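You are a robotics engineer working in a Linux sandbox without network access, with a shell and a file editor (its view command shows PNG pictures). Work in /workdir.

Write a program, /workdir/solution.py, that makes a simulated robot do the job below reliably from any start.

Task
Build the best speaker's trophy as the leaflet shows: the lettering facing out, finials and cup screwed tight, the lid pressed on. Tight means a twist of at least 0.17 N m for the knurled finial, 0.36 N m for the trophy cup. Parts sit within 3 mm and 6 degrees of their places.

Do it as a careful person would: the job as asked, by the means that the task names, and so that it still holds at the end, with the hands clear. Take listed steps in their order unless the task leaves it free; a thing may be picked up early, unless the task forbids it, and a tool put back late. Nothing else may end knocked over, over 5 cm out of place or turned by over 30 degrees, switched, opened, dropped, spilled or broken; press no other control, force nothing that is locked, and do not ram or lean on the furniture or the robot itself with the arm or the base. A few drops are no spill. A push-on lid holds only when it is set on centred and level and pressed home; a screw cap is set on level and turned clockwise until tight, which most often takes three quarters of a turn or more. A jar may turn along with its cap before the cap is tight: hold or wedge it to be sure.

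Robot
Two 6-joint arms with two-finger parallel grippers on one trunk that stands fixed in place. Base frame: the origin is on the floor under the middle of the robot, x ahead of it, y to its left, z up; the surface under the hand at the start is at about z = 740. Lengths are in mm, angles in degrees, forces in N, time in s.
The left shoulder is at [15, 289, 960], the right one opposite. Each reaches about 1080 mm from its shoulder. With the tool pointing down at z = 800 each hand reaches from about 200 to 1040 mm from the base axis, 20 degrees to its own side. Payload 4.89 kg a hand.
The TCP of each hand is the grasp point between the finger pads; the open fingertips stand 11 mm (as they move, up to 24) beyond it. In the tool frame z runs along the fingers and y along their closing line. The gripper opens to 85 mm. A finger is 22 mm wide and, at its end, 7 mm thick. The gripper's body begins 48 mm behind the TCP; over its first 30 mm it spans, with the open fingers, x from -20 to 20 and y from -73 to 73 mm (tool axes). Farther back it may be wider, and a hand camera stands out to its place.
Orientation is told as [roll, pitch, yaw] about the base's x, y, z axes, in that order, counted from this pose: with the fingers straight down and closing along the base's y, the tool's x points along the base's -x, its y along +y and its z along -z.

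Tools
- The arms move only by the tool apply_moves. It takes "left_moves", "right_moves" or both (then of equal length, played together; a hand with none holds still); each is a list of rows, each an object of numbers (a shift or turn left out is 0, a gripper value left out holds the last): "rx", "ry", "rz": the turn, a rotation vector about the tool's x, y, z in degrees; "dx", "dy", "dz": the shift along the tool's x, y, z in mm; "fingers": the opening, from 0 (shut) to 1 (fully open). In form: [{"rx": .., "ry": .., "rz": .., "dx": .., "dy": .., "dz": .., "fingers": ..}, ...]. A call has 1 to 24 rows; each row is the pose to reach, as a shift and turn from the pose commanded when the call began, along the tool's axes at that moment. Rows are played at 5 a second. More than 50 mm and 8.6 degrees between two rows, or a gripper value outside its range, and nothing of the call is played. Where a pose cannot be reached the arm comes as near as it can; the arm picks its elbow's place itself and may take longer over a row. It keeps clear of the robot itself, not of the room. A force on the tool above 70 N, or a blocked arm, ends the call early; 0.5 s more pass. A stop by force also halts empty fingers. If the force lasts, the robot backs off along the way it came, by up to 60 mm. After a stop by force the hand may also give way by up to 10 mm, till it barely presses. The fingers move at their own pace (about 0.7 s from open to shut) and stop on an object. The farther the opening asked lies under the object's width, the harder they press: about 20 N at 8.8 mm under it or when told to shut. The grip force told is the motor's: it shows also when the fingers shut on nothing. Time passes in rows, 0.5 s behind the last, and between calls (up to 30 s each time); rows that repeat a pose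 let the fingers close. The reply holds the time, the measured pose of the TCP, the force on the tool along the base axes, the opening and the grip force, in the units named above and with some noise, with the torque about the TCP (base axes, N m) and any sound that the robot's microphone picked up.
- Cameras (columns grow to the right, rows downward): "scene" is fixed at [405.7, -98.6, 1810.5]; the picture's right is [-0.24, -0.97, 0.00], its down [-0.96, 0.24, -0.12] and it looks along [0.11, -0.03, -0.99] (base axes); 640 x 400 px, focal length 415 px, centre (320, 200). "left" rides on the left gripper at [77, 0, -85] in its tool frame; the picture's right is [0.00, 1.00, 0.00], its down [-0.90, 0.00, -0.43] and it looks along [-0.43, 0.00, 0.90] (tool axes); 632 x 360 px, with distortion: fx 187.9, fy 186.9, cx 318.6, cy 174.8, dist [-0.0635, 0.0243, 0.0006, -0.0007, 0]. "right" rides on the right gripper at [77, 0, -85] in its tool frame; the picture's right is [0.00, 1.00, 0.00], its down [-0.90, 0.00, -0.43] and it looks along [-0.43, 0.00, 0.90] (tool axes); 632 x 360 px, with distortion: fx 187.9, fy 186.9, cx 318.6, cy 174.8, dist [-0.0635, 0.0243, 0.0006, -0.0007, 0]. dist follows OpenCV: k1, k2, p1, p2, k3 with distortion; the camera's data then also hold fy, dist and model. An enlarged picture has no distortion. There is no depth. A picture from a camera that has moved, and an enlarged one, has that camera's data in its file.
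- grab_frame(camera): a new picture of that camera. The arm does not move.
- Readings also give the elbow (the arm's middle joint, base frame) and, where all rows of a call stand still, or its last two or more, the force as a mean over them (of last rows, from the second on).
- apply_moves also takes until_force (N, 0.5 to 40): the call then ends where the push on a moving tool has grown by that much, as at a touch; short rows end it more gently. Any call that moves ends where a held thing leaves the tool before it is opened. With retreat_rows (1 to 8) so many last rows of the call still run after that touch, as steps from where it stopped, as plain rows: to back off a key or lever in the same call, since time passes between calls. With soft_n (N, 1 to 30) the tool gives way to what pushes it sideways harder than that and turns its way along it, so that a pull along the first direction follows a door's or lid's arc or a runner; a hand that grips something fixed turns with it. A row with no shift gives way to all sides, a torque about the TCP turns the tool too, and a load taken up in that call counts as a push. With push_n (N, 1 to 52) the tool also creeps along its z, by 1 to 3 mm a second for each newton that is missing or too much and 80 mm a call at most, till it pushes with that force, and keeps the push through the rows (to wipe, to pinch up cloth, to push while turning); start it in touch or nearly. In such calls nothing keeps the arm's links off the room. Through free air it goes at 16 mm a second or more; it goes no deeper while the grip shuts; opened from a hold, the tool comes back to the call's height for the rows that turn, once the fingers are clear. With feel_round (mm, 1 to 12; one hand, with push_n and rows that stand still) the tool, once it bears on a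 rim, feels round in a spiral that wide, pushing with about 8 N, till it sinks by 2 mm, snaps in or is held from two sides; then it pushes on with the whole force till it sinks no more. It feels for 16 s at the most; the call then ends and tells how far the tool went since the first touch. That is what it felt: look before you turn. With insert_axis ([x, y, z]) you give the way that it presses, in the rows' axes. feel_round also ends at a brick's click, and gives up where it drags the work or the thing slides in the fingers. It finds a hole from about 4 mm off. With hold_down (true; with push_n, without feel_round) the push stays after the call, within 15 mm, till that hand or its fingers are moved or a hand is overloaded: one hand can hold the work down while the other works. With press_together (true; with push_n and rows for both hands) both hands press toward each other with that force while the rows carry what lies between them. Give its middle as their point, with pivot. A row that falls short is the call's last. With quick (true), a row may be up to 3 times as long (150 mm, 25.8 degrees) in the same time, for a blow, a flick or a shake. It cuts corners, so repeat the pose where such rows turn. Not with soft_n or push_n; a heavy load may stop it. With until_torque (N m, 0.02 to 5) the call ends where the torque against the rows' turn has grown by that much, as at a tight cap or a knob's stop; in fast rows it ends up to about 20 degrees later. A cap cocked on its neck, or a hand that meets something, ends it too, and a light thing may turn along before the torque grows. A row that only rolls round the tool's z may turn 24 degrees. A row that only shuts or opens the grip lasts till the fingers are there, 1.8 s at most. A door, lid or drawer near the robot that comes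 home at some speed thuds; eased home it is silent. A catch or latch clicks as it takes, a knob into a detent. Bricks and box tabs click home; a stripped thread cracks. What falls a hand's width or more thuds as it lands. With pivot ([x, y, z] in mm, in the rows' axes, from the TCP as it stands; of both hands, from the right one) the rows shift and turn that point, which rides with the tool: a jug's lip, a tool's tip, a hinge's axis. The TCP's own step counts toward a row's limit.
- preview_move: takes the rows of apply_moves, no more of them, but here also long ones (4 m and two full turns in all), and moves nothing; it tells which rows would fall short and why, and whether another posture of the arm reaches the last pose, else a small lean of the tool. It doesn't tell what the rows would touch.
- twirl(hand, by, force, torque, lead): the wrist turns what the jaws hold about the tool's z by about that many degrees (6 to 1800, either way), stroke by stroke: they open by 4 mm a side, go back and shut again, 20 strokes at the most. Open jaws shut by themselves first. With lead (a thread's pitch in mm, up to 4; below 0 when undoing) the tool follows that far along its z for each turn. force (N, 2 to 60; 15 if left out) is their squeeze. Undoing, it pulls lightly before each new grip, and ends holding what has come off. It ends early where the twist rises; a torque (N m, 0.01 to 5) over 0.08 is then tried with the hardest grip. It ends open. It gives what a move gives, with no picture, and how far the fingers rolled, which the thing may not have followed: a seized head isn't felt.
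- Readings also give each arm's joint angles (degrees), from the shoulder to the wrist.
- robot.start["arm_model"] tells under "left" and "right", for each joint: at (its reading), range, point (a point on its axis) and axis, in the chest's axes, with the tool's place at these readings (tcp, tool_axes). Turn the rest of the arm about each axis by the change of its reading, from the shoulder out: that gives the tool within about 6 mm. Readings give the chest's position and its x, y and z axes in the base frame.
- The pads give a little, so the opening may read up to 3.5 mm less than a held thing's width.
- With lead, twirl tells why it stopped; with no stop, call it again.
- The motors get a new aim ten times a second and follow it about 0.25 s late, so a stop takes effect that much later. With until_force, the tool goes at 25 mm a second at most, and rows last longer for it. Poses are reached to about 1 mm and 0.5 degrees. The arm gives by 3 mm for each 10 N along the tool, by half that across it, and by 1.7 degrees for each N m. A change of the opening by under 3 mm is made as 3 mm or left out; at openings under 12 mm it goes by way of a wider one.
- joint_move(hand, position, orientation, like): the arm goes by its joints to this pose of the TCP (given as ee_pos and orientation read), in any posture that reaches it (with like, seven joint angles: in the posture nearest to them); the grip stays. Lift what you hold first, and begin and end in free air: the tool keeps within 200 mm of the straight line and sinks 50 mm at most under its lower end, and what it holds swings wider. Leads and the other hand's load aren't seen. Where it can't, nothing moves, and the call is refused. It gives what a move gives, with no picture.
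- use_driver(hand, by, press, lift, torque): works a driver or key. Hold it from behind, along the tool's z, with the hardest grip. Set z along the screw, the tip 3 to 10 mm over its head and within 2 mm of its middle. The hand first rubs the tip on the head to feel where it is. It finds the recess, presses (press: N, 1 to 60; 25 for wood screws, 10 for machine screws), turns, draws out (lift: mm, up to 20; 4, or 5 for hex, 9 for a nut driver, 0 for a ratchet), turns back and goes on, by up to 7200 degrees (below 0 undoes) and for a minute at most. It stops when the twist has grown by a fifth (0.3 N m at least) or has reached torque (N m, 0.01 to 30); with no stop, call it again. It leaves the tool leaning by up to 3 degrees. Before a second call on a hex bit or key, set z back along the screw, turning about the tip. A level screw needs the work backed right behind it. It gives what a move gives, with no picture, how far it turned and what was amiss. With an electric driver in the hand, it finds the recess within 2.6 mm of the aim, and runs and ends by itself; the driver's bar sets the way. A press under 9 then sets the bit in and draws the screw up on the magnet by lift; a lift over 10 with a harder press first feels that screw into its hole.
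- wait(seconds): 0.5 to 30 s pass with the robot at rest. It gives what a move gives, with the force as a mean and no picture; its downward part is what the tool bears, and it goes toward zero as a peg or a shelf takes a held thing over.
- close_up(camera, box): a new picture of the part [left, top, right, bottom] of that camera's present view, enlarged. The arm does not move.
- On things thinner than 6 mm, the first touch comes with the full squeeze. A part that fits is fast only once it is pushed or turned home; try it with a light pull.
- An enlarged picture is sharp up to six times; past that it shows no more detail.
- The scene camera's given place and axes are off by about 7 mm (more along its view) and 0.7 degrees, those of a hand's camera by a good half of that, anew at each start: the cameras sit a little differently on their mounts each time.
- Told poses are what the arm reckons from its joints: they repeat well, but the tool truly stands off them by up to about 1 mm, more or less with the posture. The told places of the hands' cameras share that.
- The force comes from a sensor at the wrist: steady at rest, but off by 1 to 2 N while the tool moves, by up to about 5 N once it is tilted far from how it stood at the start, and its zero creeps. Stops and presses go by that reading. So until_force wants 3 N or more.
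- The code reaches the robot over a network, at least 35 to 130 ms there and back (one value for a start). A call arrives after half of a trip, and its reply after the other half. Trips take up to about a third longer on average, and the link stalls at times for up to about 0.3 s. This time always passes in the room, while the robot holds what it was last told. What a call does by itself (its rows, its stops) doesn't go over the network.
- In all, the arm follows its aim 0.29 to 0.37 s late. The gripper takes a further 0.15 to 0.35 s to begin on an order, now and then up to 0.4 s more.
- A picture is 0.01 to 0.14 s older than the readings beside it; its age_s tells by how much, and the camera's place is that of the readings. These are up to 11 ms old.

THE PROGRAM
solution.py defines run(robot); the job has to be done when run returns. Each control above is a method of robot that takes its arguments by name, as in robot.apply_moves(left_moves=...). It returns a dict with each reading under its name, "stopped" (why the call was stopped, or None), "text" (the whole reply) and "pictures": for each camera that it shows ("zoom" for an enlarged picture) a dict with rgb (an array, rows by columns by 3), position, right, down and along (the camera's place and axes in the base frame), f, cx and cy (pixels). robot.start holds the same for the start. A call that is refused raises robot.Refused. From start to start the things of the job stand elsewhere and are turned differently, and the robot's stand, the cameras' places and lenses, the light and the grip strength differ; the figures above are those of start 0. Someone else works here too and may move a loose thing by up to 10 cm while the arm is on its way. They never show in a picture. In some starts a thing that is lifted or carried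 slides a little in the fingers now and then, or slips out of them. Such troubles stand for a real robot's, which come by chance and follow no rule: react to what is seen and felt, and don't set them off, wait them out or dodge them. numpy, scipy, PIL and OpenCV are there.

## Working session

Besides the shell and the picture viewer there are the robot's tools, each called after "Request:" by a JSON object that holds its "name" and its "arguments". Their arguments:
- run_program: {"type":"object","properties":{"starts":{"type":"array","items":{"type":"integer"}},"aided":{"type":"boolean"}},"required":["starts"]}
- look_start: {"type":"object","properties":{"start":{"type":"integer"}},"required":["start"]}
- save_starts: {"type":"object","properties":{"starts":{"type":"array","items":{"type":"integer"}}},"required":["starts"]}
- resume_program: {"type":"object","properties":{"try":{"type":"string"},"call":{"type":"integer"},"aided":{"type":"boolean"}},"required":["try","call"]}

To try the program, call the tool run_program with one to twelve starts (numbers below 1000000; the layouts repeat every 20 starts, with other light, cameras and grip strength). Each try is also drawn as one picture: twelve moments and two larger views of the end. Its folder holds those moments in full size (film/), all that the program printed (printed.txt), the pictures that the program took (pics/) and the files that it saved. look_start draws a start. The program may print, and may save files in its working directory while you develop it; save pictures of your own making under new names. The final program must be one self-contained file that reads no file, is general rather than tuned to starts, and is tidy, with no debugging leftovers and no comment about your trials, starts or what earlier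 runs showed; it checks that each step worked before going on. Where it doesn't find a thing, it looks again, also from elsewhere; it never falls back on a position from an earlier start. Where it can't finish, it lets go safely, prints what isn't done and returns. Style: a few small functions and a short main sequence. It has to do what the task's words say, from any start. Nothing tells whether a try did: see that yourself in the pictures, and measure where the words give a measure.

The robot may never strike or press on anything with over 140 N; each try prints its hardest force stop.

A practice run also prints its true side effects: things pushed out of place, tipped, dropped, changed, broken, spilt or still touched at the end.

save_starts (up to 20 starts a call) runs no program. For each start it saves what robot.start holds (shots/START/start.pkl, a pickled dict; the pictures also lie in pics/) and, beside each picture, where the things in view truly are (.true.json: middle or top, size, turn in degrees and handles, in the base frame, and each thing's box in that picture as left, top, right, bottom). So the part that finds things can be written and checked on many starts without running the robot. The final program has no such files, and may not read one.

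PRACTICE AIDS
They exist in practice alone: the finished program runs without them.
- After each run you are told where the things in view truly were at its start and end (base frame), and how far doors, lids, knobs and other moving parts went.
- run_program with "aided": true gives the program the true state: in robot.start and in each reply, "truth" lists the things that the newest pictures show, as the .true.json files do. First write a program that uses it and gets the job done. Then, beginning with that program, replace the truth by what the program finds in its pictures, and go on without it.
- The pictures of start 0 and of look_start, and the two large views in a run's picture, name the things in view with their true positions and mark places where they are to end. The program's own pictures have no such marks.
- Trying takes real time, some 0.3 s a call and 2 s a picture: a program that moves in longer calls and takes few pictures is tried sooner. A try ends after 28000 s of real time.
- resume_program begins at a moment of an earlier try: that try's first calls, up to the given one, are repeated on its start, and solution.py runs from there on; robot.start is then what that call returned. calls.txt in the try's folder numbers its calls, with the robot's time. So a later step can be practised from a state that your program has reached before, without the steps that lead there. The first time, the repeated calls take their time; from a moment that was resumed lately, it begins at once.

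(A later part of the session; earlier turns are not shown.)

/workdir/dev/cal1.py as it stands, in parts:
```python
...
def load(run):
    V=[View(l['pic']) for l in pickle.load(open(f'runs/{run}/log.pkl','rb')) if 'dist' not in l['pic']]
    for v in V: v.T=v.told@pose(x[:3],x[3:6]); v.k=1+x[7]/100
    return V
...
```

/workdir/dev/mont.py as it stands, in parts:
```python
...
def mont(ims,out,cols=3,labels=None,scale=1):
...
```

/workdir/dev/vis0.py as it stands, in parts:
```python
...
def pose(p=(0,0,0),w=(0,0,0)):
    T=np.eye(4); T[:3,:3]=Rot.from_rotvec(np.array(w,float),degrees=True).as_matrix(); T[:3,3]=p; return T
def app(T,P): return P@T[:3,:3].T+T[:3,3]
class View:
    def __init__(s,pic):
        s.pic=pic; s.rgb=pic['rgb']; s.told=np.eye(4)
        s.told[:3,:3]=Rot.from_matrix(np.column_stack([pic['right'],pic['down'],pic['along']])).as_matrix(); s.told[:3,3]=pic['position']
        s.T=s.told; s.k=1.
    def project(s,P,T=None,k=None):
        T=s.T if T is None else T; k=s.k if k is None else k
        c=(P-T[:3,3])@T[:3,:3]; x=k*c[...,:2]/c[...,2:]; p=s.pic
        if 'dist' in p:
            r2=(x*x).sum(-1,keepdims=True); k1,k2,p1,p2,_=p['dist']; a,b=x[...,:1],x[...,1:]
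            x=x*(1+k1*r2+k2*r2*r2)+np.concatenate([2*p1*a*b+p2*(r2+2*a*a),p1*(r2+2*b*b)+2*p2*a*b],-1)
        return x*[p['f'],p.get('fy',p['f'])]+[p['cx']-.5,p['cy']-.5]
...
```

View /workdir/tmp/a.png

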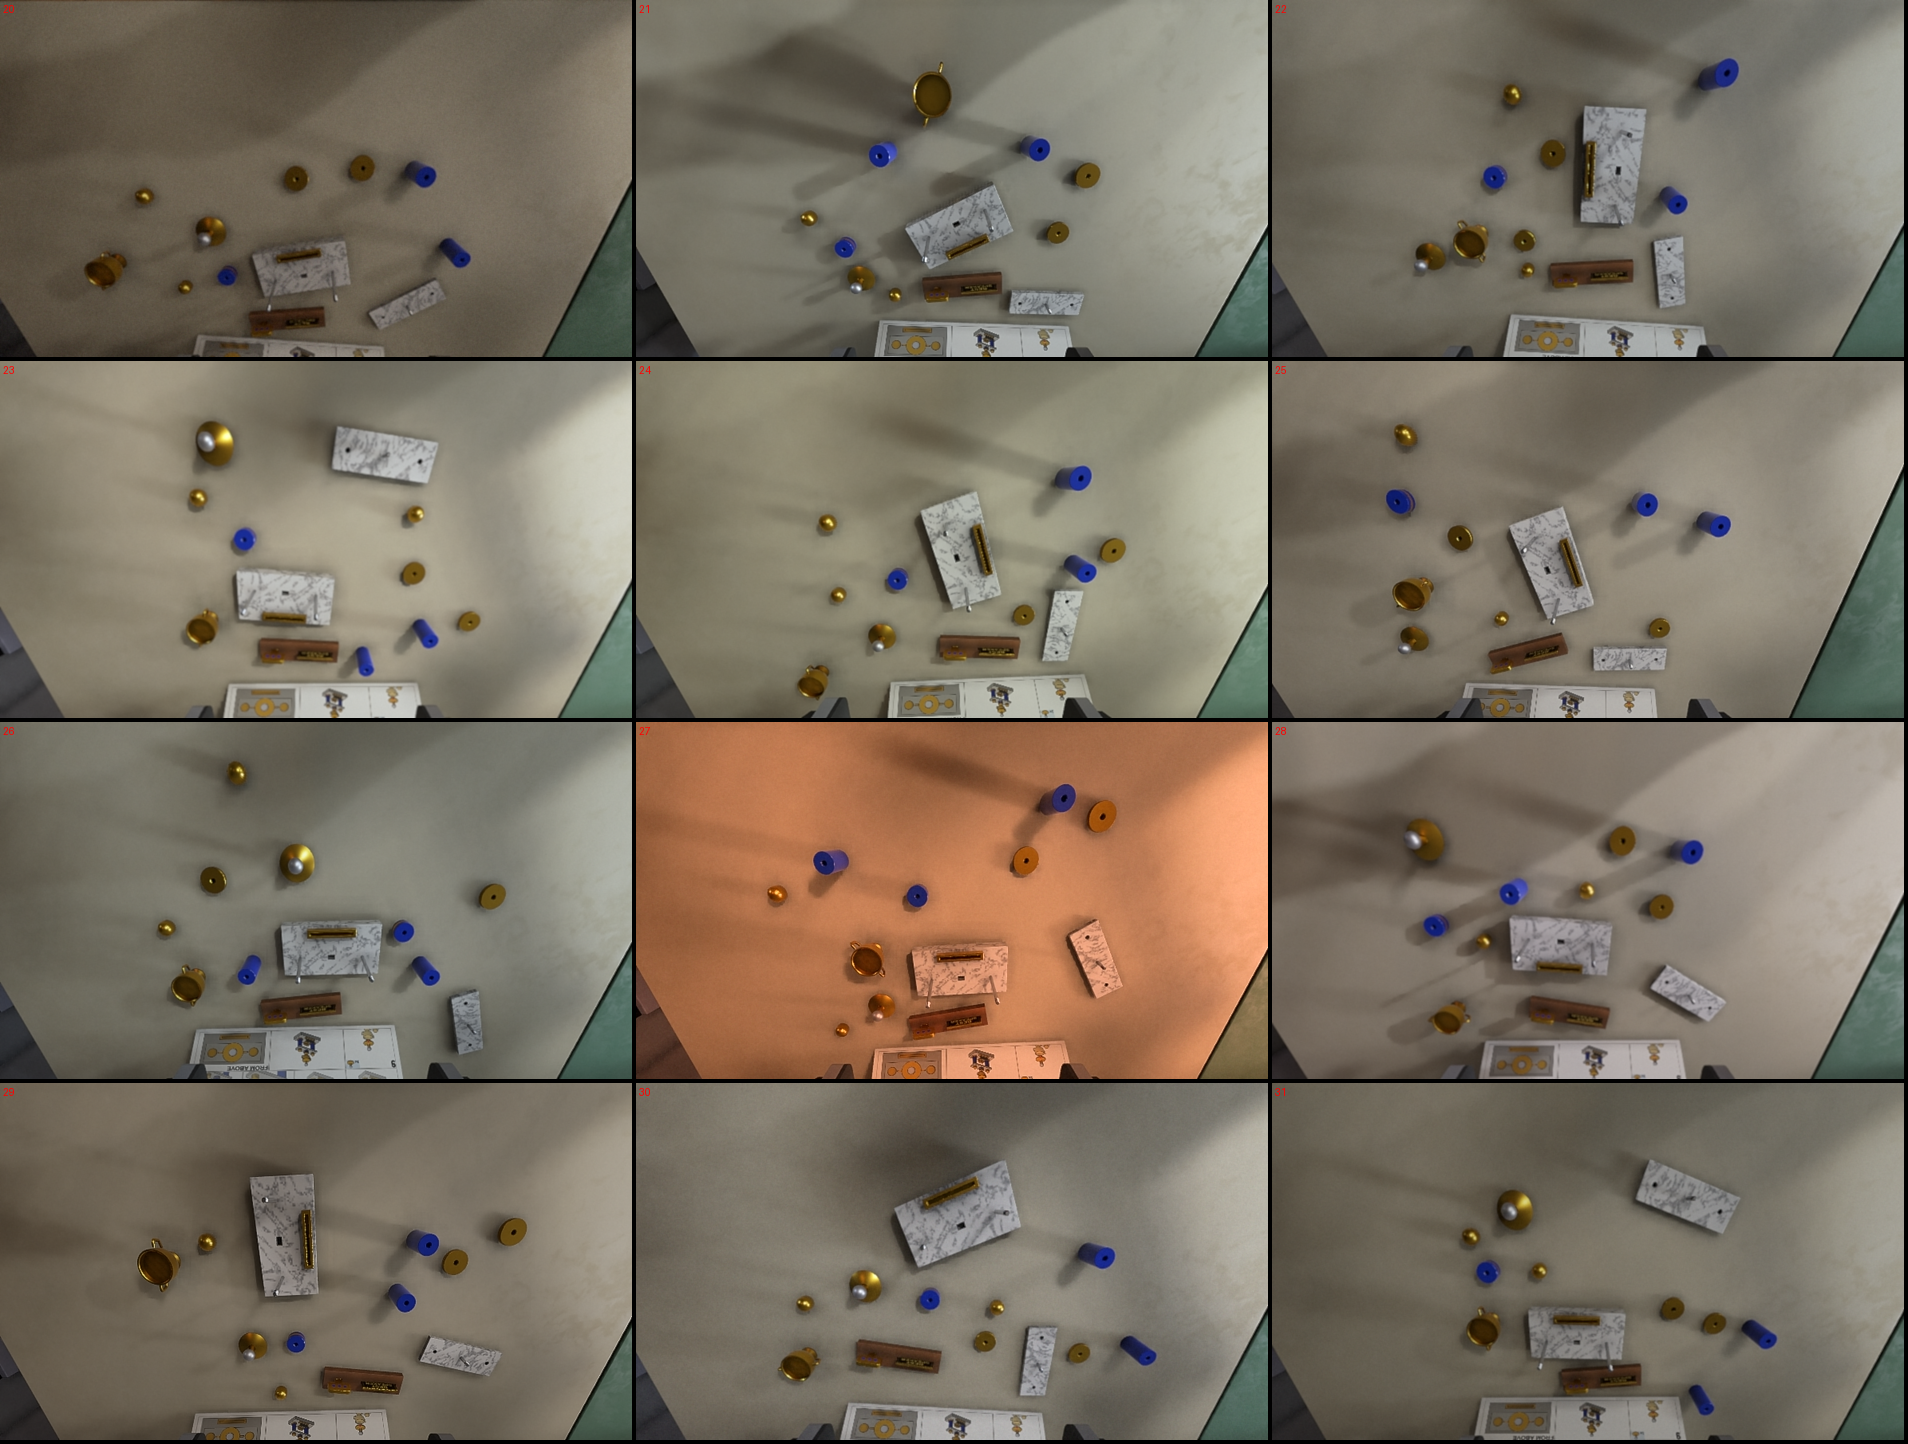

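```bash
cd /workdir; export OMP_NUM_THREADS=1; cat > dev/col.py <<'E'
from core1 import *; from mont import *
np.set_printoptions(precision=2,suppress=True,linewidth=200)
out=[]
for s in range(20,32):
    d=pickle.load(open(f'runs/006_start{s}/log.pkl','rb')); v=View(d['log'][0]['pic'])
    im=np.log(cv2.GaussianBlur(v.rgb.astype(np.float32),(0,0),1)+8)
    ch=np.dstack([im[...,0]-im[...,1],im[...,1]-im[...,2],im[...,1]])
    tab=np.median(ch.reshape(-1,3),0); ch-=tab
    row=f'{s} {tab} '
    for name,off in (('column foot',[11,0,5]),('short riser',[10,0,11]),('plate holder',[15,-10,8]),('marble shelf',[30,0,-12]),('trophy cup',[0,0,29]),('knurled finial',[0,0,5])):
        t=[t for t in d['truth'] if t['name']==name][0]
        q=v.project(app(pose(t['centre'],[0,0,t['yaw']]),np.array([off],float)))[0].astype(int)
        row+=str(ch[q[1]-1:q[1]+2,q[0]-1:q[0]+2].mean((0,1)))
    print(row)
    if s in(20,21,27,28): out+=[cv2.cvtColor(np.clip(128+ch[...,k]*g,0,255).astype(np.uint8),cv2.COLOR_GRAY2RGB) for k,g in((0,300),(1,400))]
mont(out,'tmp/a.png',2)
E
python3 dev/col.py
```

```text
20 [0.09 0.17 4.57] [ 0.25  1.07 -0.55][-0.49 -1.22 -1.09][ 0.35  0.24 -0.74][-0.05 -0.13  0.24][ 0.38  1.16 -0.85][0.1  0.68 0.18]
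21 [0.01 0.1  4.83] [ 0.22  0.96 -0.45][-0.46 -1.2  -1.08][ 0.32  0.23 -0.93][-0.04 -0.12  0.16][ 0.29  1.22 -0.73][ 0.18  0.66 -0.47]
22 [0.03 0.11 4.77] [ 0.25  1.12 -0.72][-0.54 -1.26 -1.05][ 0.33  0.24 -0.81][-0.05 -0.13  0.19][ 0.34  1.25 -0.9 ][ 0.2   0.98 -0.27]
23 [0.05 0.13 4.97] [ 0.19  0.82 -0.4 ][-0.4  -1.14 -0.99][ 0.35  0.27 -0.78][-0.04 -0.12  0.06][ 0.33  1.31 -0.89][ 0.25  1.07 -0.54]
24 [0.03 0.16 4.94] [ 0.21  1.02 -0.5 ][-0.52 -1.23 -1.06][ 0.33  0.24 -0.7 ][-0.05 -0.13  0.12][ 0.35  1.33 -0.86][ 0.32  1.19 -0.66]
25 [0.06 0.12 4.82] [ 0.2   0.64 -0.75][-0.27 -0.99 -1.08][ 0.35  0.27 -0.86][-0.04 -0.12  0.19][ 0.37  1.33 -1.08][ 0.23  0.94 -0.65]
26 [0.01 0.1  4.8 ] [ 0.25  1.22 -0.84][-0.28 -0.96 -0.77][ 0.32  0.23 -0.88][-0.05 -0.13 -0.01][ 0.33  1.25 -0.95][ 0.21  1.1  -0.42]
27 [0.42 0.38 4.79] [ 0.21  1.1  -0.3 ][-0.43 -1.25 -1.04][ 0.36  0.34 -0.85][-0.06 -0.14  0.32][ 0.33  1.01 -0.97][ 0.19  0.5  -0.66]
28 [0.08 0.1  4.83] [ 0.26  1.19 -0.58][-0.52 -1.28 -1.19][ 0.33  0.22 -0.92][-0.05 -0.12  0.21][ 0.33  1.19 -0.93][ 0.25  1.15 -0.49]
29 [0.08 0.14 4.69] [ 0.23  0.99 -0.37][-0.36 -1.12 -0.98][ 0.33  0.24 -0.64][-0.05 -0.13  0.22][ 0.4   1.22 -1.08][ 0.29  1.14 -0.54]
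30 [0.04 0.1  4.81] [ 0.21  1.01 -0.52][-0.47 -1.23 -1.01][ 0.35  0.26 -0.67][-0.05 -0.12  0.27][ 0.34  1.29 -0.86][0.09 0.56 0.4 ]
31 [0.05 0.13 4.68] [ 0.23  1.   -0.78][-0.58 -1.29 -1.12][ 0.34  0.24 -0.72][-0.05 -0.12  0.22][ 0.35  1.27 -0.91][ 0.25  1.18 -0.47]
```

View /workdir/tmp/a.png

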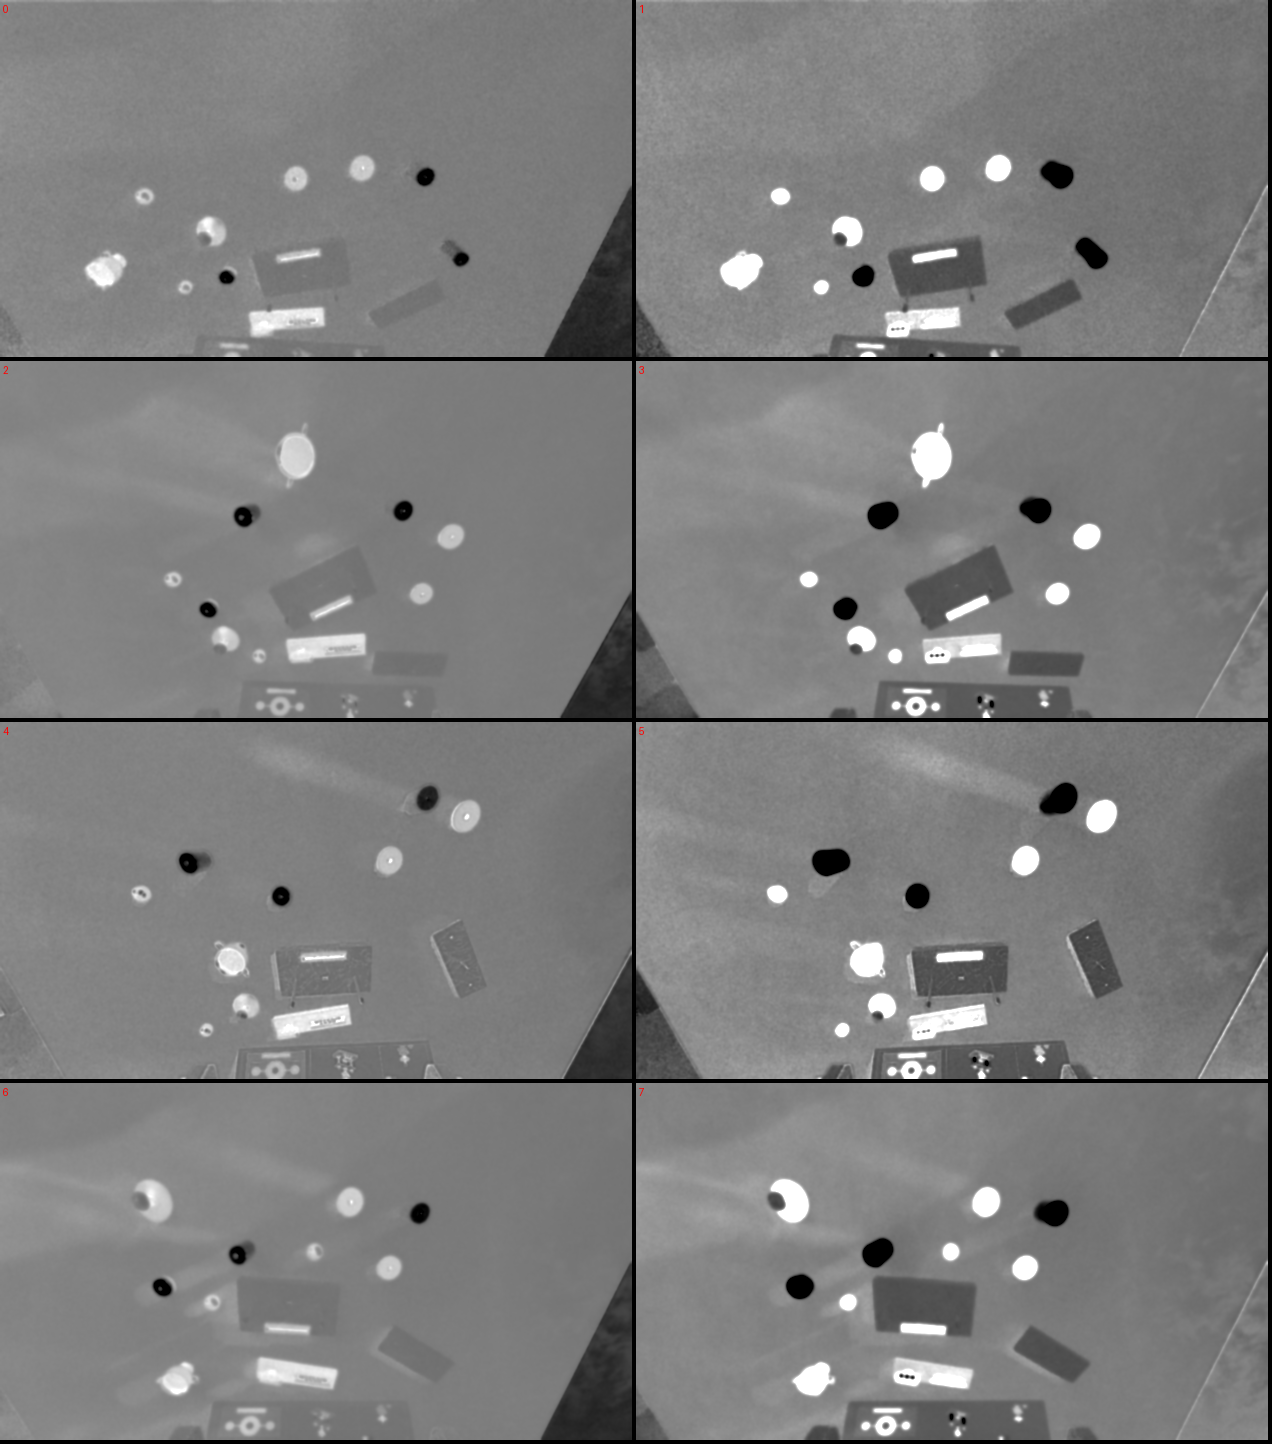

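```bash
cd /workdir; mkdir -p src; cat > src/10_shapes.py <<'E'
"""Builds the best speaker's trophy in the order of its leaflet.

The right hand does the work. Its camera finds every part by fitting the part's known
shape to the edges and colours in a picture. Lengths are in mm, angles in degrees,
poses are 4 x 4 matrices in the robot's base frame.
"""
import cv2
import numpy as np
from numpy.linalg import inv, norm
from scipy.spatial import ConvexHull, cKDTree
from scipy.spatial.transform import Rotation


# ---------------------------------------------------------------- poses

def pose(shift=(0, 0, 0), turn=(0, 0, 0)):
    """The pose with this position and this rotation vector."""
    T = np.eye(4)
    T[:3, :3] = Rotation.from_rotvec(np.array(turn, float), degrees=True).as_matrix()
    T[:3, 3] = shift
    return T


def spin(yaw):
    return pose(turn=(0, 0, yaw))


def raised(T, height):
    return pose((0, 0, height)) @ T


def moved(T, points):
    return np.asarray(points, float) @ T[:3, :3].T + T[:3, 3]


def twist(T):
    """A pose as six numbers: its position and its rotation vector."""
    return np.r_[T[:3, 3], Rotation.from_matrix(T[:3, :3]).as_rotvec(degrees=True)]


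def heading(T):
    """How far the pose's y axis is turned from the base's y, seen from above."""
    return np.degrees(np.arctan2(-T[0, 1], T[1, 1]))


def wrapped(angle, period=360):
    return (angle + period / 2) % period - period / 2


# ---------------------------------------------------------------- shapes

TABLE, GOLD, BLUE, GREY, WOOD = range(5)


class Shape:
    """Convex pieces (points, colour), with flat marks such as holes (ring, normal, colour)."""

    def __init__(self, pieces, marks=()):
        self.pieces, self.marks = list(pieces), list(marks)
        self.planes, edges = [], []
        for points, colour in self.pieces:
            hull = ConvexHull(points)
            self.planes.append(np.unique(hull.equations.round(5), axis=0))
            face, corner = np.nonzero(hull.neighbors > np.arange(len(hull.neighbors))[:, None])
            a, b = points[hull.simplices[face, corner - 1]], points[hull.simplices[face, corner - 2]]
            n, m = hull.equations[face, :3], hull.equations[hull.neighbors[face, corner], :3]
            bend = (n * m).sum(1)
            edges.append(np.c_[a, b, n, m, -1.2 * (n + m), bend < 0.5, np.full(len(a), colour)][bend < 0.99999])
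        for ring, normal, colour in self.marks:
            outward = 2 * (ring - ring.mean(0)) / norm(ring - ring.mean(0), axis=1, keepdims=True)
            n = np.tile(normal, (len(ring), 1))
            edges.append(np.c_[ring, np.roll(ring, 1, 0), n, n, outward, np.tile([1, colour], (len(ring), 1))])
        edges = np.vstack(edges)
        self.a, self.b, self.n, self.m, self.inward = np.split(edges[:, :15], 5, axis=1)
        self.sharp, self.colour = edges[:, 15] > 0, edges[:, 16].astype(int)
        self.points = np.vstack([points for points, _ in self.pieces])
        self.middle = (self.points.min(0) + self.points.max(0)) / 2
        self.radius = norm(self.points - self.middle, axis=1).max()

    def joined(self, other, T):
        """This shape with another one set on it at T."""
        return Shape(self.pieces + [(moved(T, p), c) for p, c in other.pieces],
                     self.marks + [(moved(T, r), T[:3, :3] @ n, c) for r, n, c in other.marks])

    def hides(self, eye, points):
        """Which of the points lie behind or inside this shape, seen from the eye."""
        hidden = np.zeros(len(points), bool)
        for planes in self.planes:
            near = planes[:, :3] @ eye + planes[:, 3] + 0.15
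            far = points @ planes[:, :3].T + planes[:, 3] + 0.15
            open_ = np.flatnonzero(~((near > 0) & (far > 0)).any(1))
            cut = near / (near - far[open_] + 1e-12)
            enter = np.where(near > 0, cut, 0).max(1)
            leave = np.where((near <= 0) & (far[open_] > 0), cut, 1).min(1)
            hidden[open_[enter < leave]] = True
        return hidden

    def outline(self, eye, step):
        """Points on the edges that show from the eye, step radians apart, and each one's edge."""
        facing = ((eye - self.a) * self.n).sum(1) > 0
        shown = np.flatnonzero((facing != (((eye - self.a) * self.m).sum(1) > 0)) | (facing & self.sharp))
        a, along = self.a[shown], (self.b - self.a)[shown]
        length = norm(np.cross(a - eye, along), axis=1) / ((a - eye) ** 2).sum(1)
        ends = np.cumsum(length)
        at = np.arange(step / 2, ends[-1], step)
        i = np.searchsorted(ends, at)
        points = a[i] + along[i] * (1 - (ends[i] - at) / length[i])[:, None]
        free = ~self.hides(eye, points)
        return points[free], shown[i][free]

    def skin(self, step):
        """Points all over the surface, about step apart."""
        points = []
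        for corners, _ in self.pieces:
            for a, b, c in corners[ConvexHull(corners).simplices]:
                n = int(max(norm(a - b), norm(b - c), norm(c - a)) / step) + 1
                points += [a + (b - a) * i / n + (c - a) * j / n for i in range(n + 1) for j in range(n + 1 - i)]
        points = np.array(points)
        return points[np.unique((points / step * 2).round(), axis=0, return_index=True)[1]]


def circle(r, z, x=0, y=0):
    angle = np.linspace(0, 2 * np.pi, 36, endpoint=False)
    return np.c_[x + r * np.cos(angle), y + r * np.sin(angle), np.full(36, z)]


def oblong(length, width, z, x=0, y=0):
    return np.array([[x + i * length / 2, y + j * width / 2, z] for i, j in ((1, 1), (-1, 1), (-1, -1), (1, -1))])


def box(length, width, low, high, x=0, y=0):
    return np.r_[oblong(length, width, low, x, y), oblong(length, width, high, x, y)]


def turned(*profile, x=0, y=0):
    return np.vstack([circle(r, z, x, y) for r, z in profile])


def rod(low, high, x=0, y=0):
    return turned((3, low), (3, high - 1.3), (1.8, high), x=x, y=y)


def tube(x0, z0, x1, z1):
    ball = turned((1, -1.75), (2, 0), (1, 1.75))[::4]
    return np.r_[ball + (x0, 0, z0), ball + (x1, 0, z1)]


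def bore(radius, height, colour, x=0):
    return [(circle(radius, height, x), (0, 0, 1), colour), (circle(radius, 0, x), (0, 0, -1), colour)]


def make_shapes():
    """Every shape stands on z = 0, with its length along x and its front toward -y."""
    arc = np.radians(np.arange(0, 91, 15))
    head = np.array([[i * (15 + 7 * np.cos(a)), j * 3.5, 39 + k * (8 + 7 * np.sin(a))]
                     for a in arc for i in (-1, 1) for j in (-1, 1) for k in (-1, 1)])
    dots = [(circle(3, 3.5, x)[:, [0, 2, 1]] * (1, -1, 1) + (0, 0, 38), (0, -1, 0), GOLD) for x in (-11, 0, 11)]
    ball = turned(*[(11 * np.sin(a), 47 - 11 * np.cos(a)) for a in np.radians(np.arange(40, 176, 15))])
    bends = [(29, 52), (35, 52), (38, 47), (37, 33), (26, 27.5)]
    handles = [(tube(*p, *q) * (side, 1, 1), GOLD) for p, q in zip(bends, bends[1:]) for side in (-1, 1)]
    return {
        "base": Shape([(box(170, 90, 0, 28), GREY), (box(81, 13.2, 28, 40, y=-33), GOLD),
                       (rod(28, 132, -55, 12), GREY), (rod(28, 132, 55, 12), GREY)],
                      [(oblong(71.2, 5.2, 40, y=-33), (0, 0, 1), GOLD), (oblong(12.7, 8.8, 28, y=12), (0, 0, 1), GREY)]),
        "holder": Shape([(box(160, 44, 0, 16), WOOD)]),
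        "plate": Shape([(box(70, 4, 0, 34), GOLD)]),
        "bubble": Shape([(head, GOLD), (np.r_[oblong(12, 6, 12), oblong(18, 6, 25)], GOLD),
                         (box(12, 8, 0, 12), GOLD)], dots),
        "foot": Shape([(turned((20, 0), (20, 9.2), (19.2, 10)), GOLD)], bore(4.4, 10, GOLD)),
        "column": Shape([(turned((15, 0), (15, 67.7)), BLUE)], bore(3.4, 67, BLUE)),
        "shelf": Shape([(box(150, 52, 0, 10), GREY), (rod(10, 45), GREY)],
                       bore(3.6, 10, GREY, -55) + bore(3.6, 10, GREY, 55)),
        "finial": Shape([(turned((12.5, 0), (12.5, 16), (10.5, 20.5), (6, 24.3), (0.5, 26)), GOLD)]),
        "riser": Shape([(turned((17, 0), (17, 21.7)), BLUE)], bore(3.4, 21, BLUE)),
        "cup": Shape([(turned((16, 0), (16, 3), (8, 7)), GOLD), (turned((8, 6), (8, 13)), GOLD),
                      (turned((8, 12), (14, 16), (22, 24), (26, 36), (26.5, 58)), GOLD)] + handles),
        "lid": Shape([(turned((23, 0), (23, 6.5)), GOLD), (turned((27.5, 6), (27.5, 8), (7, 17)), GOLD),
                      (turned((6, 16), (7.8, 40)), GOLD), (ball, GREY)]),
    }


SHAPES = make_shapes()
E
cat > src/20_vision.py <<'E'


# ---------------------------------------------------------------- seeing

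class Lens:
    """What is learnt about the hand camera: its true mount, its scale, the table's colour in it."""

    def __init__(self):
        self.mount, self.scale, self.tint = np.eye(4), 1.0, None


class View:
    """An enlarged picture with its camera's place."""

    def __init__(self, picture, lens):
        self.rgb, self.lens = picture["rgb"].astype(np.float32), lens
        self.f, self.centre = picture["f"], np.array([picture["cx"], picture["cy"]]) - 0.5
        self.told = pose(picture["position"])
        axes = np.column_stack([picture["right"], picture["down"], picture["along"]])
        self.told[:3, :3] = Rotation.from_matrix(axes).as_matrix()
        smooth = np.log(cv2.GaussianBlur(self.rgb, (0, 0), 1) + 8)
        tint = smooth[..., :2] - smooth[..., 1:]
        if lens.tint is None:
            lens.tint = np.median(tint.reshape(-1, 2), axis=0)
        red, yellow = np.moveaxis(tint - lens.tint, 2, 0)
        self.colours = np.select([(red > 0.18) & (abs(yellow - 0.2) < 0.28), yellow > 0.25, yellow < -0.3, yellow < -0.06],
                                 [WOOD, GOLD, BLUE, GREY], TABLE).astype(np.uint8)
        white = np.exp([lens.tint[0], 0, -lens.tint[1]]) * np.percentile(self.rgb[..., 1], 65)
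        mix = np.array([[0.3, 0.5, 0.2], [1.2, 0, -1.2], [0.7, -1.4, 0.7]])
        self.channels, self.slopes = ((self.rgb / white) @ mix.T).astype(np.float32), {}

    @property
    def camera(self):
        return self.told @ self.lens.mount

    def project(self, points):
        camera = self.camera
        local = (points - camera[:3, 3]) @ camera[:3, :3]
        return local[..., :2] / np.maximum(local[..., 2:], 1) * self.f * self.lens.scale + self.centre

    def ground(self, pixel, z):
        """Where a pixel's ray comes down to the height z."""
        camera = self.camera
        ray = camera[:3, :3] @ np.r_[(pixel - self.centre) / self.f / self.lens.scale, 1]
        return camera[:3, 3] + ray * (z - camera[2, 3]) / min(ray[2], -0.01)

    def pixel_size(self, point):
        return ((point - self.camera[:3, 3]) @ self.camera[:3, 2]) / self.f

    def edge(self, pixels, normals, blur):
        """The contrast across the normals at these pixels, less the contrast along them."""
        if blur not in self.slopes:
            smooth = cv2.GaussianBlur(self.channels, (0, 0), blur)
            dx, dy = cv2.Sobel(smooth, -1, 1, 0) * blur / 3, cv2.Sobel(smooth, -1, 0, 1) * blur / 3
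            self.slopes[blur] = np.dstack([(dx * dx).sum(2), (dx * dy).sum(2), (dy * dy).sum(2)])
        xx, xy, yy = np.moveaxis(cv2.remap(self.slopes[blur], pixels.astype(np.float32), None, cv2.INTER_LINEAR), 2, 0)
        a, b = normals[..., 0], normals[..., 1]
        across = np.maximum(xx * a * a + 2 * xy * a * b + yy * b * b, 0)
        return np.sqrt(across) - np.sqrt(np.maximum(xx + yy - across, 0))

    def outline(self, shape, T, others=(), spacing=4):
        """The shape's visible edge points (in its own frame), their edges, pixels and normals."""
        eye = self.camera[:3, 3]
        points, edges = shape.outline(moved(inv(T), eye), spacing / self.f)
        pixels = self.project(moved(T, points))
        keep = ((pixels > 3) & (pixels < np.array(self.rgb.shape[1::-1]) - 4)).all(1)
        for other, place in others:
            keep[keep] = ~other.hides(moved(inv(place), eye), moved(inv(place) @ T, points[keep]))
        points, edges, pixels = points[keep], edges[keep], pixels[keep]
        along = self.project(moved(T, points + 0.01 * (shape.b - shape.a)[edges])) - pixels
        return points, edges, pixels, along[:, ::-1] * (1, -1) / (norm(along, axis=1, keepdims=True) + 1e-12)


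def agreement(views, shape, T, shifts, blur, others=()):
    """For each shift of T: the share of the outline that lies on an edge of the right colour."""
    total, count = np.zeros(len(shifts)), 0
    for view in views:
        points, edges, _, normals = view.outline(shape, T, others, spacing=3 + blur)
        if len(points) < 8:
            continue
        edge = view.edge(view.project(moved(T, points) + shifts[:, None]), normals, blur)
        inside = view.project(moved(T, points + shape.inward[edges]) + shifts[:, None]).astype(np.float32)
        seen, wanted = cv2.remap(view.colours, inside, None, cv2.INTER_NEAREST), shape.colour[edges]
        right = (seen == wanted) | ((seen == WOOD) & (wanted == GOLD))
        total += (np.sqrt(np.clip(edge / np.where(wanted == GREY, 0.15, 0.35), 0, 1)) * (0.2 + 0.8 * right)).sum(1)
        count += len(points)
    return total / max(count, 20)


def search(views, shape, guesses, reach, others=(), axes=np.eye(3)[:2]):
    """The best pose among the guesses, each shifted by up to reach along two axes."""
    size = min(abs(view.pixel_size(moved(guesses[0], shape.middle))) for view in views)
    blur = int(np.clip(reach / size / 10, 2, 6))
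    ticks = np.linspace(-reach, reach, 2 * min(int(reach / size / blur) + 1, 20) + 1)
    shifts = np.stack(np.meshgrid(ticks, ticks), -1).reshape(-1, 2) @ axes
    scores = np.array([agreement(views, shape, T, shifts, blur, others) for T in guesses])
    i, j = np.unravel_index(scores.argmax(), scores.shape)
    return pose(shifts[j]) @ guesses[i]


def edge_targets(view, shape, T, reach, others):
    """For the shape's outline: its points, the nearest strong edges, normals and weights."""
    points, _, pixels, normals = view.outline(shape, T, others)
    if not len(points):
        return points, pixels, normals, np.zeros(0)
    steps = np.arange(-reach, reach + 0.1, 0.25)
    edge = view.edge(pixels[:, None] + steps[:, None] * normals[:, None], normals[:, None], 1 if reach < 5 else 2)
    best = (edge * np.exp(-0.5 * (steps / reach) ** 2)).argmax(1)
    peak = edge[np.arange(len(edge)), best]
    crest = np.maximum(edge - 0.7 * peak[:, None], 0) * (abs(steps - steps[best][:, None]) < 1.3)
    offset = (crest * steps).sum(1) / (crest.sum(1) + 1e-9)
    weight = np.clip((peak - 0.02) / 0.1, 0, 1) * (best > 0) * (best < len(steps) - 1)
    return points, pixels + offset[:, None] * normals, normals, weight


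def adjust(views, shape, place, spread, others=(), reaches=(8, 5, 3, 2, 2)):
    """Fits the numbers x, of the given spreads, so that the shape at place(x) lies on the edges."""
    spread = np.array(spread, float)
    x = np.zeros(len(spread))
    for reach in reaches:
        targets = [edge_targets(view, shape, place(x), reach, others) for view in views]

        def misses(x):
            T = place(x)
            return np.concatenate([((view.project(moved(T, points)) - pixels) * normals).sum(1)
                                   for view, (points, pixels, normals, _) in zip(views, targets)])

        weight, miss = np.concatenate([target[3] for target in targets]) / 4, misses(x)
        slope = np.array([(misses(x + step) - miss) / 0.01 for step in 0.01 * np.eye(len(x))]).T
        change = np.zeros(len(x))
        for _ in range(8):
            trust = weight / (1 + ((miss + slope @ change) / (reach / 3)) ** 2)
            change = np.linalg.solve(slope.T @ (slope * trust[:, None]) + np.diag(spread ** -2),
                                     -slope.T @ (trust * miss) - x / spread ** 2)
        x = x + change
    return place(x)


def fit(views, shape, T, spread, others=(), axes=np.eye(4), reaches=(8, 5, 3, 2, 2)):
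    """Refines T within the spreads (three shifts, three turns, along the given axes) and scores it."""
    frame = axes.copy()
    frame[:3, 3] = moved(T, shape.middle)
    local = inv(frame) @ T
    T = adjust(views, shape, lambda x: frame @ pose(x[:3], x[3:]) @ local, spread, others, reaches)
    return T, agreement(views, shape, T, np.zeros((1, 3)), 2, others)[0]


ON_TABLE = (30, 30, 0.2, 0.05, 0.05, 10)


def calibrate(views, lens, base):
    """Finds the camera's true mount and scale together with the base's pose, from several sides."""
    mount, scale = lens.mount, lens.scale

    def place(x):
        lens.mount, lens.scale = mount @ pose(x[:3], x[3:6]), scale * (1 + x[6] / 100)
        return base @ pose(x[7:10], (0, 0, x[10]))

    return adjust(views, SHAPES["base"], place, (5, 5, 8, 0.7, 0.7, 0.7, 1, 20, 20, 2, 10),
                  reaches=(24, 16, 12, 8, 8, 5, 3, 3, 2, 2))
E
cat > dev/build.py <<'E'
import glob,sys
parts=sorted(glob.glob('/workdir/src/*.py'))
src=''.join(open(f).read() for f in parts)
open('/workdir/dev/sol.py','w').write(src)
extra=''.join('\n\n'+open(f).read() for f in sys.argv[1:])
open('/workdir/solution.py','w').write(src+extra)
E
cat > dev/tcal.py <<'E'
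from sol import *; from mont import *; import time
np.set_printoptions(precision=2,suppress=True,linewidth=200)
for s in range(20,32):
    t0=time.time()
    d=pickle.load(open(f'runs/006_start{s}/log.pkl','rb')); lens=Lens()
    View(d['log'][0]['pic'],lens); V=[View(l['pic'],lens) for l in d['log'][2:]]
    t=[t for t in d['truth'] if t['name']=='trophy base'][0]; T0=pose(t['centre'][:2]+[740],[0,0,t['yaw']])
    T=calibrate(V,lens,T0)
    per=[fit([v],SHAPES['base'],T,ON_TABLE) for v in V]
    print(s,twist(lens.mount),round(lens.scale,4),twist(T)[:3]-T0[:3,3],round(heading(inv(T0)@T),2),'sd',np.std([twist(inv(T)@p[0])[[0,1,5]] for p in per],0),np.array([p[1] for p in per]),round(time.time()-t0,1))
E
export OMP_NUM_THREADS=1; python3 dev/build.py; python3 dev/tcal.py
```

```text
20 [ 0.48 -2.89  3.34  0.12  0.01 -0.3 ] 0.9989 [ 0.59 -1.04  0.63] -0.15 sd [0.07 0.07 0.03] [0.88 0.91 0.79 0.93 0.77 0.89] 1.5
21 [-3.41 -2.88 -4.7  -0.35 -0.04  0.05] 0.9992 [-0.59  0.2   0.16] -0.41 sd [0.2  0.14 0.05] [0.93 0.92 0.79 0.92 0.76 0.9 ] 1.3
22 [ 1.58 -0.42  4.27 -0.18 -0.05  0.26] 0.9951 [-0.52 -0.01  0.52] 0.21 sd [0.1  0.13 0.04] [0.9  0.88 0.77 0.89 0.74 0.85] 1.2
23 [ 0.98 -2.11 -7.13 -0.22 -0.12  0.22] 0.9941 [ 0.37 -0.13  0.1 ] 0.26 sd [0.14 0.07 0.04] [0.9  0.9  0.81 0.92 0.75 0.84] 1.3
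24 [-1.65  3.55 -0.3   0.33  0.05 -0.04] 0.9965 [ 0.56 -0.91  0.5 ] 0.27 sd [0.06 0.14 0.05] [0.89 0.92 0.86 0.94 0.75 0.81] 1.2
25 [ 2.49  1.98 -5.87  0.13 -0.38 -0.11] 0.9971 [-0.43  1.84  0.4 ] -0.03 sd [0.2  0.15 0.05] [0.9  0.93 0.83 0.94 0.73 0.82] 1.0
26 [-1.74  1.21  3.05 -0.15  0.52  0.06] 0.9976 [-0.21  0.19 -0.08] 0.29 sd [0.14 0.04 0.06] [0.89 0.92 0.81 0.91 0.83 0.83] 1.0
27 [-1.96 -0.17 -4.42 -0.11 -0.15 -0.31] 0.9945 [ 0.3   0.92 -0.18] 0.58 sd [0.11 0.1  0.08] [0.87 0.92 0.75 0.91 0.76 0.81] 1.0
28 [ 0.18  0.86  4.59 -0.15  0.01 -0.16] 0.9997 [ 0.   -0.24 -0.36] 0.18 sd [0.04 0.13 0.02] [0.9  0.91 0.82 0.92 0.81 0.83] 1.0
29 [ 0.35 -1.12  3.59  0.31 -0.24 -0.11] 0.9931 [-0.3   0.86  0.65] 0.46 sd [0.23 0.11 0.06] [0.91 0.93 0.83 0.93 0.78 0.81] 1.1
30 [1.22 3.64 6.97 0.71 0.14 0.16] 0.9947 [ 0.22 -0.19  0.09] -0.7 sd [0.19 0.19 0.04] [0.86 0.91 0.7  0.9  0.72 0.85] 1.0
31 [-2.91 -1.41  0.52  0.51  0.17  0.21] 1.0043 [-0.43  1.15 -0.19] -0.58 sd [0.15 0.09 0.03] [0.86 0.91 0.81 0.92 0.79 0.87] 1.0
```

```bash
cd /workdir; cat > src/30_find.py <<'E'


# ---------------------------------------------------------------- finding things on the table

SYMMETRY = {"base": 360, "holder": 360, "plate": 360, "bubble": 360, "shelf": 180, "cup": 180}
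WORK_AREA = np.array([[170, -720], [930, 380]])


def patches(view, colour, height):
    """The places and areas of the patches of one colour, taken to lie at this height."""
    mask = view.colours == colour
    if colour == GREY:
        light = np.log(cv2.GaussianBlur(view.rgb[..., 1], (0, 0), 1) + 8)
        veins = cv2.GaussianBlur(abs(light - cv2.GaussianBlur(light, (0, 0), 2.5)), (0, 0), 3)
        mask &= veins > 0.012
    mask = cv2.morphologyEx(mask.astype(np.uint8), cv2.MORPH_OPEN, np.ones((3, 3)))
    found = []
    for border in cv2.findContours(mask, cv2.RETR_EXTERNAL, cv2.CHAIN_APPROX_NONE)[0]:
        ring = np.array([view.ground(pixel, height)[:2] for pixel in cv2.convexHull(border)[:, 0]], np.float32)
        middle = np.array(cv2.minAreaRect(ring)[0])
        if (middle > WORK_AREA[0]).all() and (middle < WORK_AREA[1]).all():
            found.append((middle, cv2.contourArea(ring)))
    return found


def sightings(views, name, shape, rest, table):
    """Scored poses of a shape that rests in the given way, one for each patch that could be it."""
    body = moved(rest, max(shape.pieces, key=lambda piece: ConvexHull(piece[0]).volume)[0])
    colour = max(shape.pieces, key=lambda piece: ConvexHull(piece[0]).volume)[1]
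    middle, area = (body.min(0) + body.max(0)) / 2, ConvexHull(body[:, :2]).volume
    period = SYMMETRY.get(name, 1) if abs(rest[2, 2]) > 0.99 else 360
    found, tried = [], []
    for view in views:
        for place, size in patches(view, colour, table + middle[2]):
            if 0.35 < size / area < 4 and all(norm(place - other) > 6 for other in tried):
                tried.append(place)
                guesses = [pose((*place, table), (0, 0, yaw)) @ pose(-middle * (1, 1, 0)) @ rest
                           for yaw in range(0, period, 10)]
                T, score = fit(views, shape, search(views, shape, guesses, 8 + shape.radius / 8), ON_TABLE,
                               reaches=(5, 3, 2))
                found.append((score * np.clip(size / area / 0.6, 0, 1) ** 0.5, name, T))
    return found


def footprint(shape, T):
    return cv2.convexHull(moved(T, shape.points)[:, :2].astype(np.float32))


def best_apart(found, shapes, wanted):
    """Takes the best sightings that do not overlap, as many of each name as are wanted."""
    taken = []
    for score, name, T in sorted(found, key=lambda sighting: -sighting[0]):
        area = footprint(shapes[name], T)
        free = all(cv2.intersectConvexConvex(area, footprint(shapes[other], place))[0]
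                   < 0.3 * min(cv2.contourArea(area), cv2.contourArea(footprint(shapes[other], place)))
                   for other, place in taken)
        if score > 0.5 and free and sum(other == name for other, _ in taken) < wanted.count(name):
            taken.append((name, T))
    return taken
E
cat > dev/tfind.py <<'E'
from sol import *; from mont import *; import time
np.set_printoptions(precision=2,suppress=True,linewidth=200)
N={'trophy base':'base','plate holder':'holder','column foot':'foot','trophy column':'column','marble shelf':'shelf','short riser':'riser','knurled finial':'finial','trophy cup':'cup','trophy lid':'lid'}
shapes=dict(SHAPES); shapes['holder']=SHAPES['holder'].joined(SHAPES['plate'],pose((-32,0,4))).joined(SHAPES['bubble'],pose((50,0,4)))
wanted='base holder foot foot column column shelf riser finial finial cup lid'.split()
for s in range(20,32):
    t0=time.time()
    d=pickle.load(open(f'runs/006_start{s}/log.pkl','rb')); lens=Lens()
    V=[View(d['log'][0]['pic'],lens)]
    F=[f for n in set(wanted) for f in sightings(V,n,shapes[n],np.eye(4),740)]
    tk=best_apart(F,shapes,wanted); row=''
    for t in d['truth']:
        if t['name'] not in N: continue
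        n=N[t['name']]; c=[(norm(T[:2,3]-t['centre'][:2]),wrapped(heading(T)-t['yaw'],SYMMETRY.get(n,1)),[f[0] for f in F if f[2] is T][0]) for m,T in tk if m==n]
        c=min(c) if c else None
        rival=max([f[0] for f in F if f[1]!=n and norm(f[2][:2,3]-t['centre'][:2])<30]+[0])
        row+=f' {n[:3]}:'+(f'{c[2]:.2f}/{rival:.2f}' if c and c[0]<12 and abs(c[1])<6 else f'BAD{c}')
    print(s,row,round(time.time()-t0,1))
E
export OMP_NUM_THREADS=1; python3 dev/build.py; python3 dev/tfind.py
```

```text
20  bas:0.67/0.41 foo:0.82/0.36 col:BAD(np.float64(163.9225249892611), np.float64(0.4755527076115129), np.float64(0.9919543110094922)) foo:0.75/0.33 col:0.99/0.00 she:BAD(np.float64(270.86422925905913), np.float64(-37.17046378382325), np.float64(0.8957397726823105)) ris:BAD(np.float64(397.2411165894822), np.float64(-0.3280826035672817), np.float64(0.8517628503981063)) fin:BADNone fin:BADNone cup:BAD(np.float64(4.555759537442778), np.float64(-23.42566297857573), np.float64(0.6251354815253318)) lid:0.91/0.46 hol:0.60/0.20 1.8
21  bas:0.70/0.58 foo:0.76/0.33 col:0.78/0.70 foo:0.63/0.33 col:0.95/0.75 she:0.88/0.24 ris:0.85/0.00 fin:BADNone fin:BADNone cup:0.70/0.64 lid:0.89/0.34 hol:BADNone 1.9
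22  bas:0.77/0.36 foo:0.80/0.30 col:0.87/0.70 foo:0.65/0.31 col:0.91/0.74 she:0.92/0.22 ris:0.90/0.68 fin:BADNone fin:BADNone cup:BAD(np.float64(3.2905303762190146), np.float64(-73.3494072812108), np.float64(0.6979757443514094)) lid:0.79/0.42 hol:0.52/0.00 2.1
23  bas:0.69/0.68 foo:BAD(np.float64(158.1888964671215), np.float64(0.32973538841804384), np.float64(0.5303913708887296)) col:0.67/0.00 foo:0.53/0.32 col:0.86/0.60 she:0.98/0.29 ris:0.86/0.64 fin:BADNone fin:BADNone cup:0.67/0.00 lid:0.89/0.41 hol:0.53/0.23 2.3
24  bas:0.80/0.53 foo:0.63/0.32 col:0.83/0.71 foo:0.73/0.30 col:0.86/0.62 she:0.90/0.20 ris:0.90/0.60 fin:BADNone fin:BADNone cup:BAD(np.float64(0.44666114215082064), np.float64(-28.958608930685273), np.float64(0.6490681100595768)) lid:0.72/0.47 hol:BADNone 2.3
25  bas:0.75/0.56 foo:0.68/0.34 col:0.87/0.70 foo:0.59/0.32 col:0.80/0.71 she:0.86/0.22 ris:0.72/0.00 fin:BADNone fin:BADNone cup:BAD(np.float64(7.458211754252944), np.float64(34.93599732950162), np.float64(0.6149129169512211)) lid:0.86/0.33 hol:BADNone 2.2
26  bas:0.79/0.36 foo:0.69/0.35 col:0.89/0.61 foo:0.73/0.34 col:0.91/0.64 she:0.90/0.26 ris:BAD(np.float64(99.15660585748881), np.float64(0.3285743716227749), np.float64(0.6434662951833188)) fin:BADNone fin:BADNone cup:BAD(np.float64(4.966817832214951), np.float64(-54.336461726997015), np.float64(0.6732060937891398)) lid:0.90/0.33 hol:0.59/0.21 2.0
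27  bas:0.74/0.49 foo:0.85/0.41 col:0.95/0.62 foo:0.80/0.36 col:0.78/0.77 she:0.88/0.19 ris:0.90/0.82 fin:BADNone fin:BADNone cup:0.73/0.72 lid:0.78/0.43 hol:0.60/0.00 2.2
28  bas:0.77/0.58 foo:0.82/0.38 col:0.78/0.75 foo:0.79/0.34 col:0.89/0.80 she:0.92/0.20 ris:0.85/0.77 fin:BADNone fin:BADNone cup:BAD(np.float64(4.711221586777683), np.float64(28.248383037971976), np.float64(0.6519537896289221)) lid:0.92/0.44 hol:0.54/0.00 2.2
29  bas:0.86/0.53 foo:0.80/0.35 col:0.85/0.73 foo:0.75/0.36 col:BAD(np.float64(89.3151335428025), np.float64(-0.1158289639052903), np.float64(0.851092693221728)) she:0.97/0.20 ris:BAD(np.float64(279.0876821786514), np.float64(-0.3699987497602315), np.float64(0.8708497867700096)) fin:BADNone fin:BADNone cup:0.71/0.70 lid:0.76/0.43 hol:0.62/0.00 2.5
30  bas:0.88/0.54 foo:0.67/0.32 col:0.80/0.80 foo:0.59/0.33 col:0.86/0.00 she:0.88/0.24 ris:0.82/0.76 fin:BADNone fin:BADNone cup:BAD(np.float64(9.105420795354332), np.float64(86.02520807143208), np.float64(0.6133607230282522)) lid:0.87/0.37 hol:0.64/0.17 2.4
31  bas:0.71/0.34 foo:0.72/0.29 col:0.92/0.00 foo:0.58/0.38 col:0.90/0.00 she:0.96/0.25 ris:0.90/0.69 fin:BADNone fin:BADNone cup:0.68/0.50 lid:0.94/0.42 hol:0.57/0.00 2.6
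```

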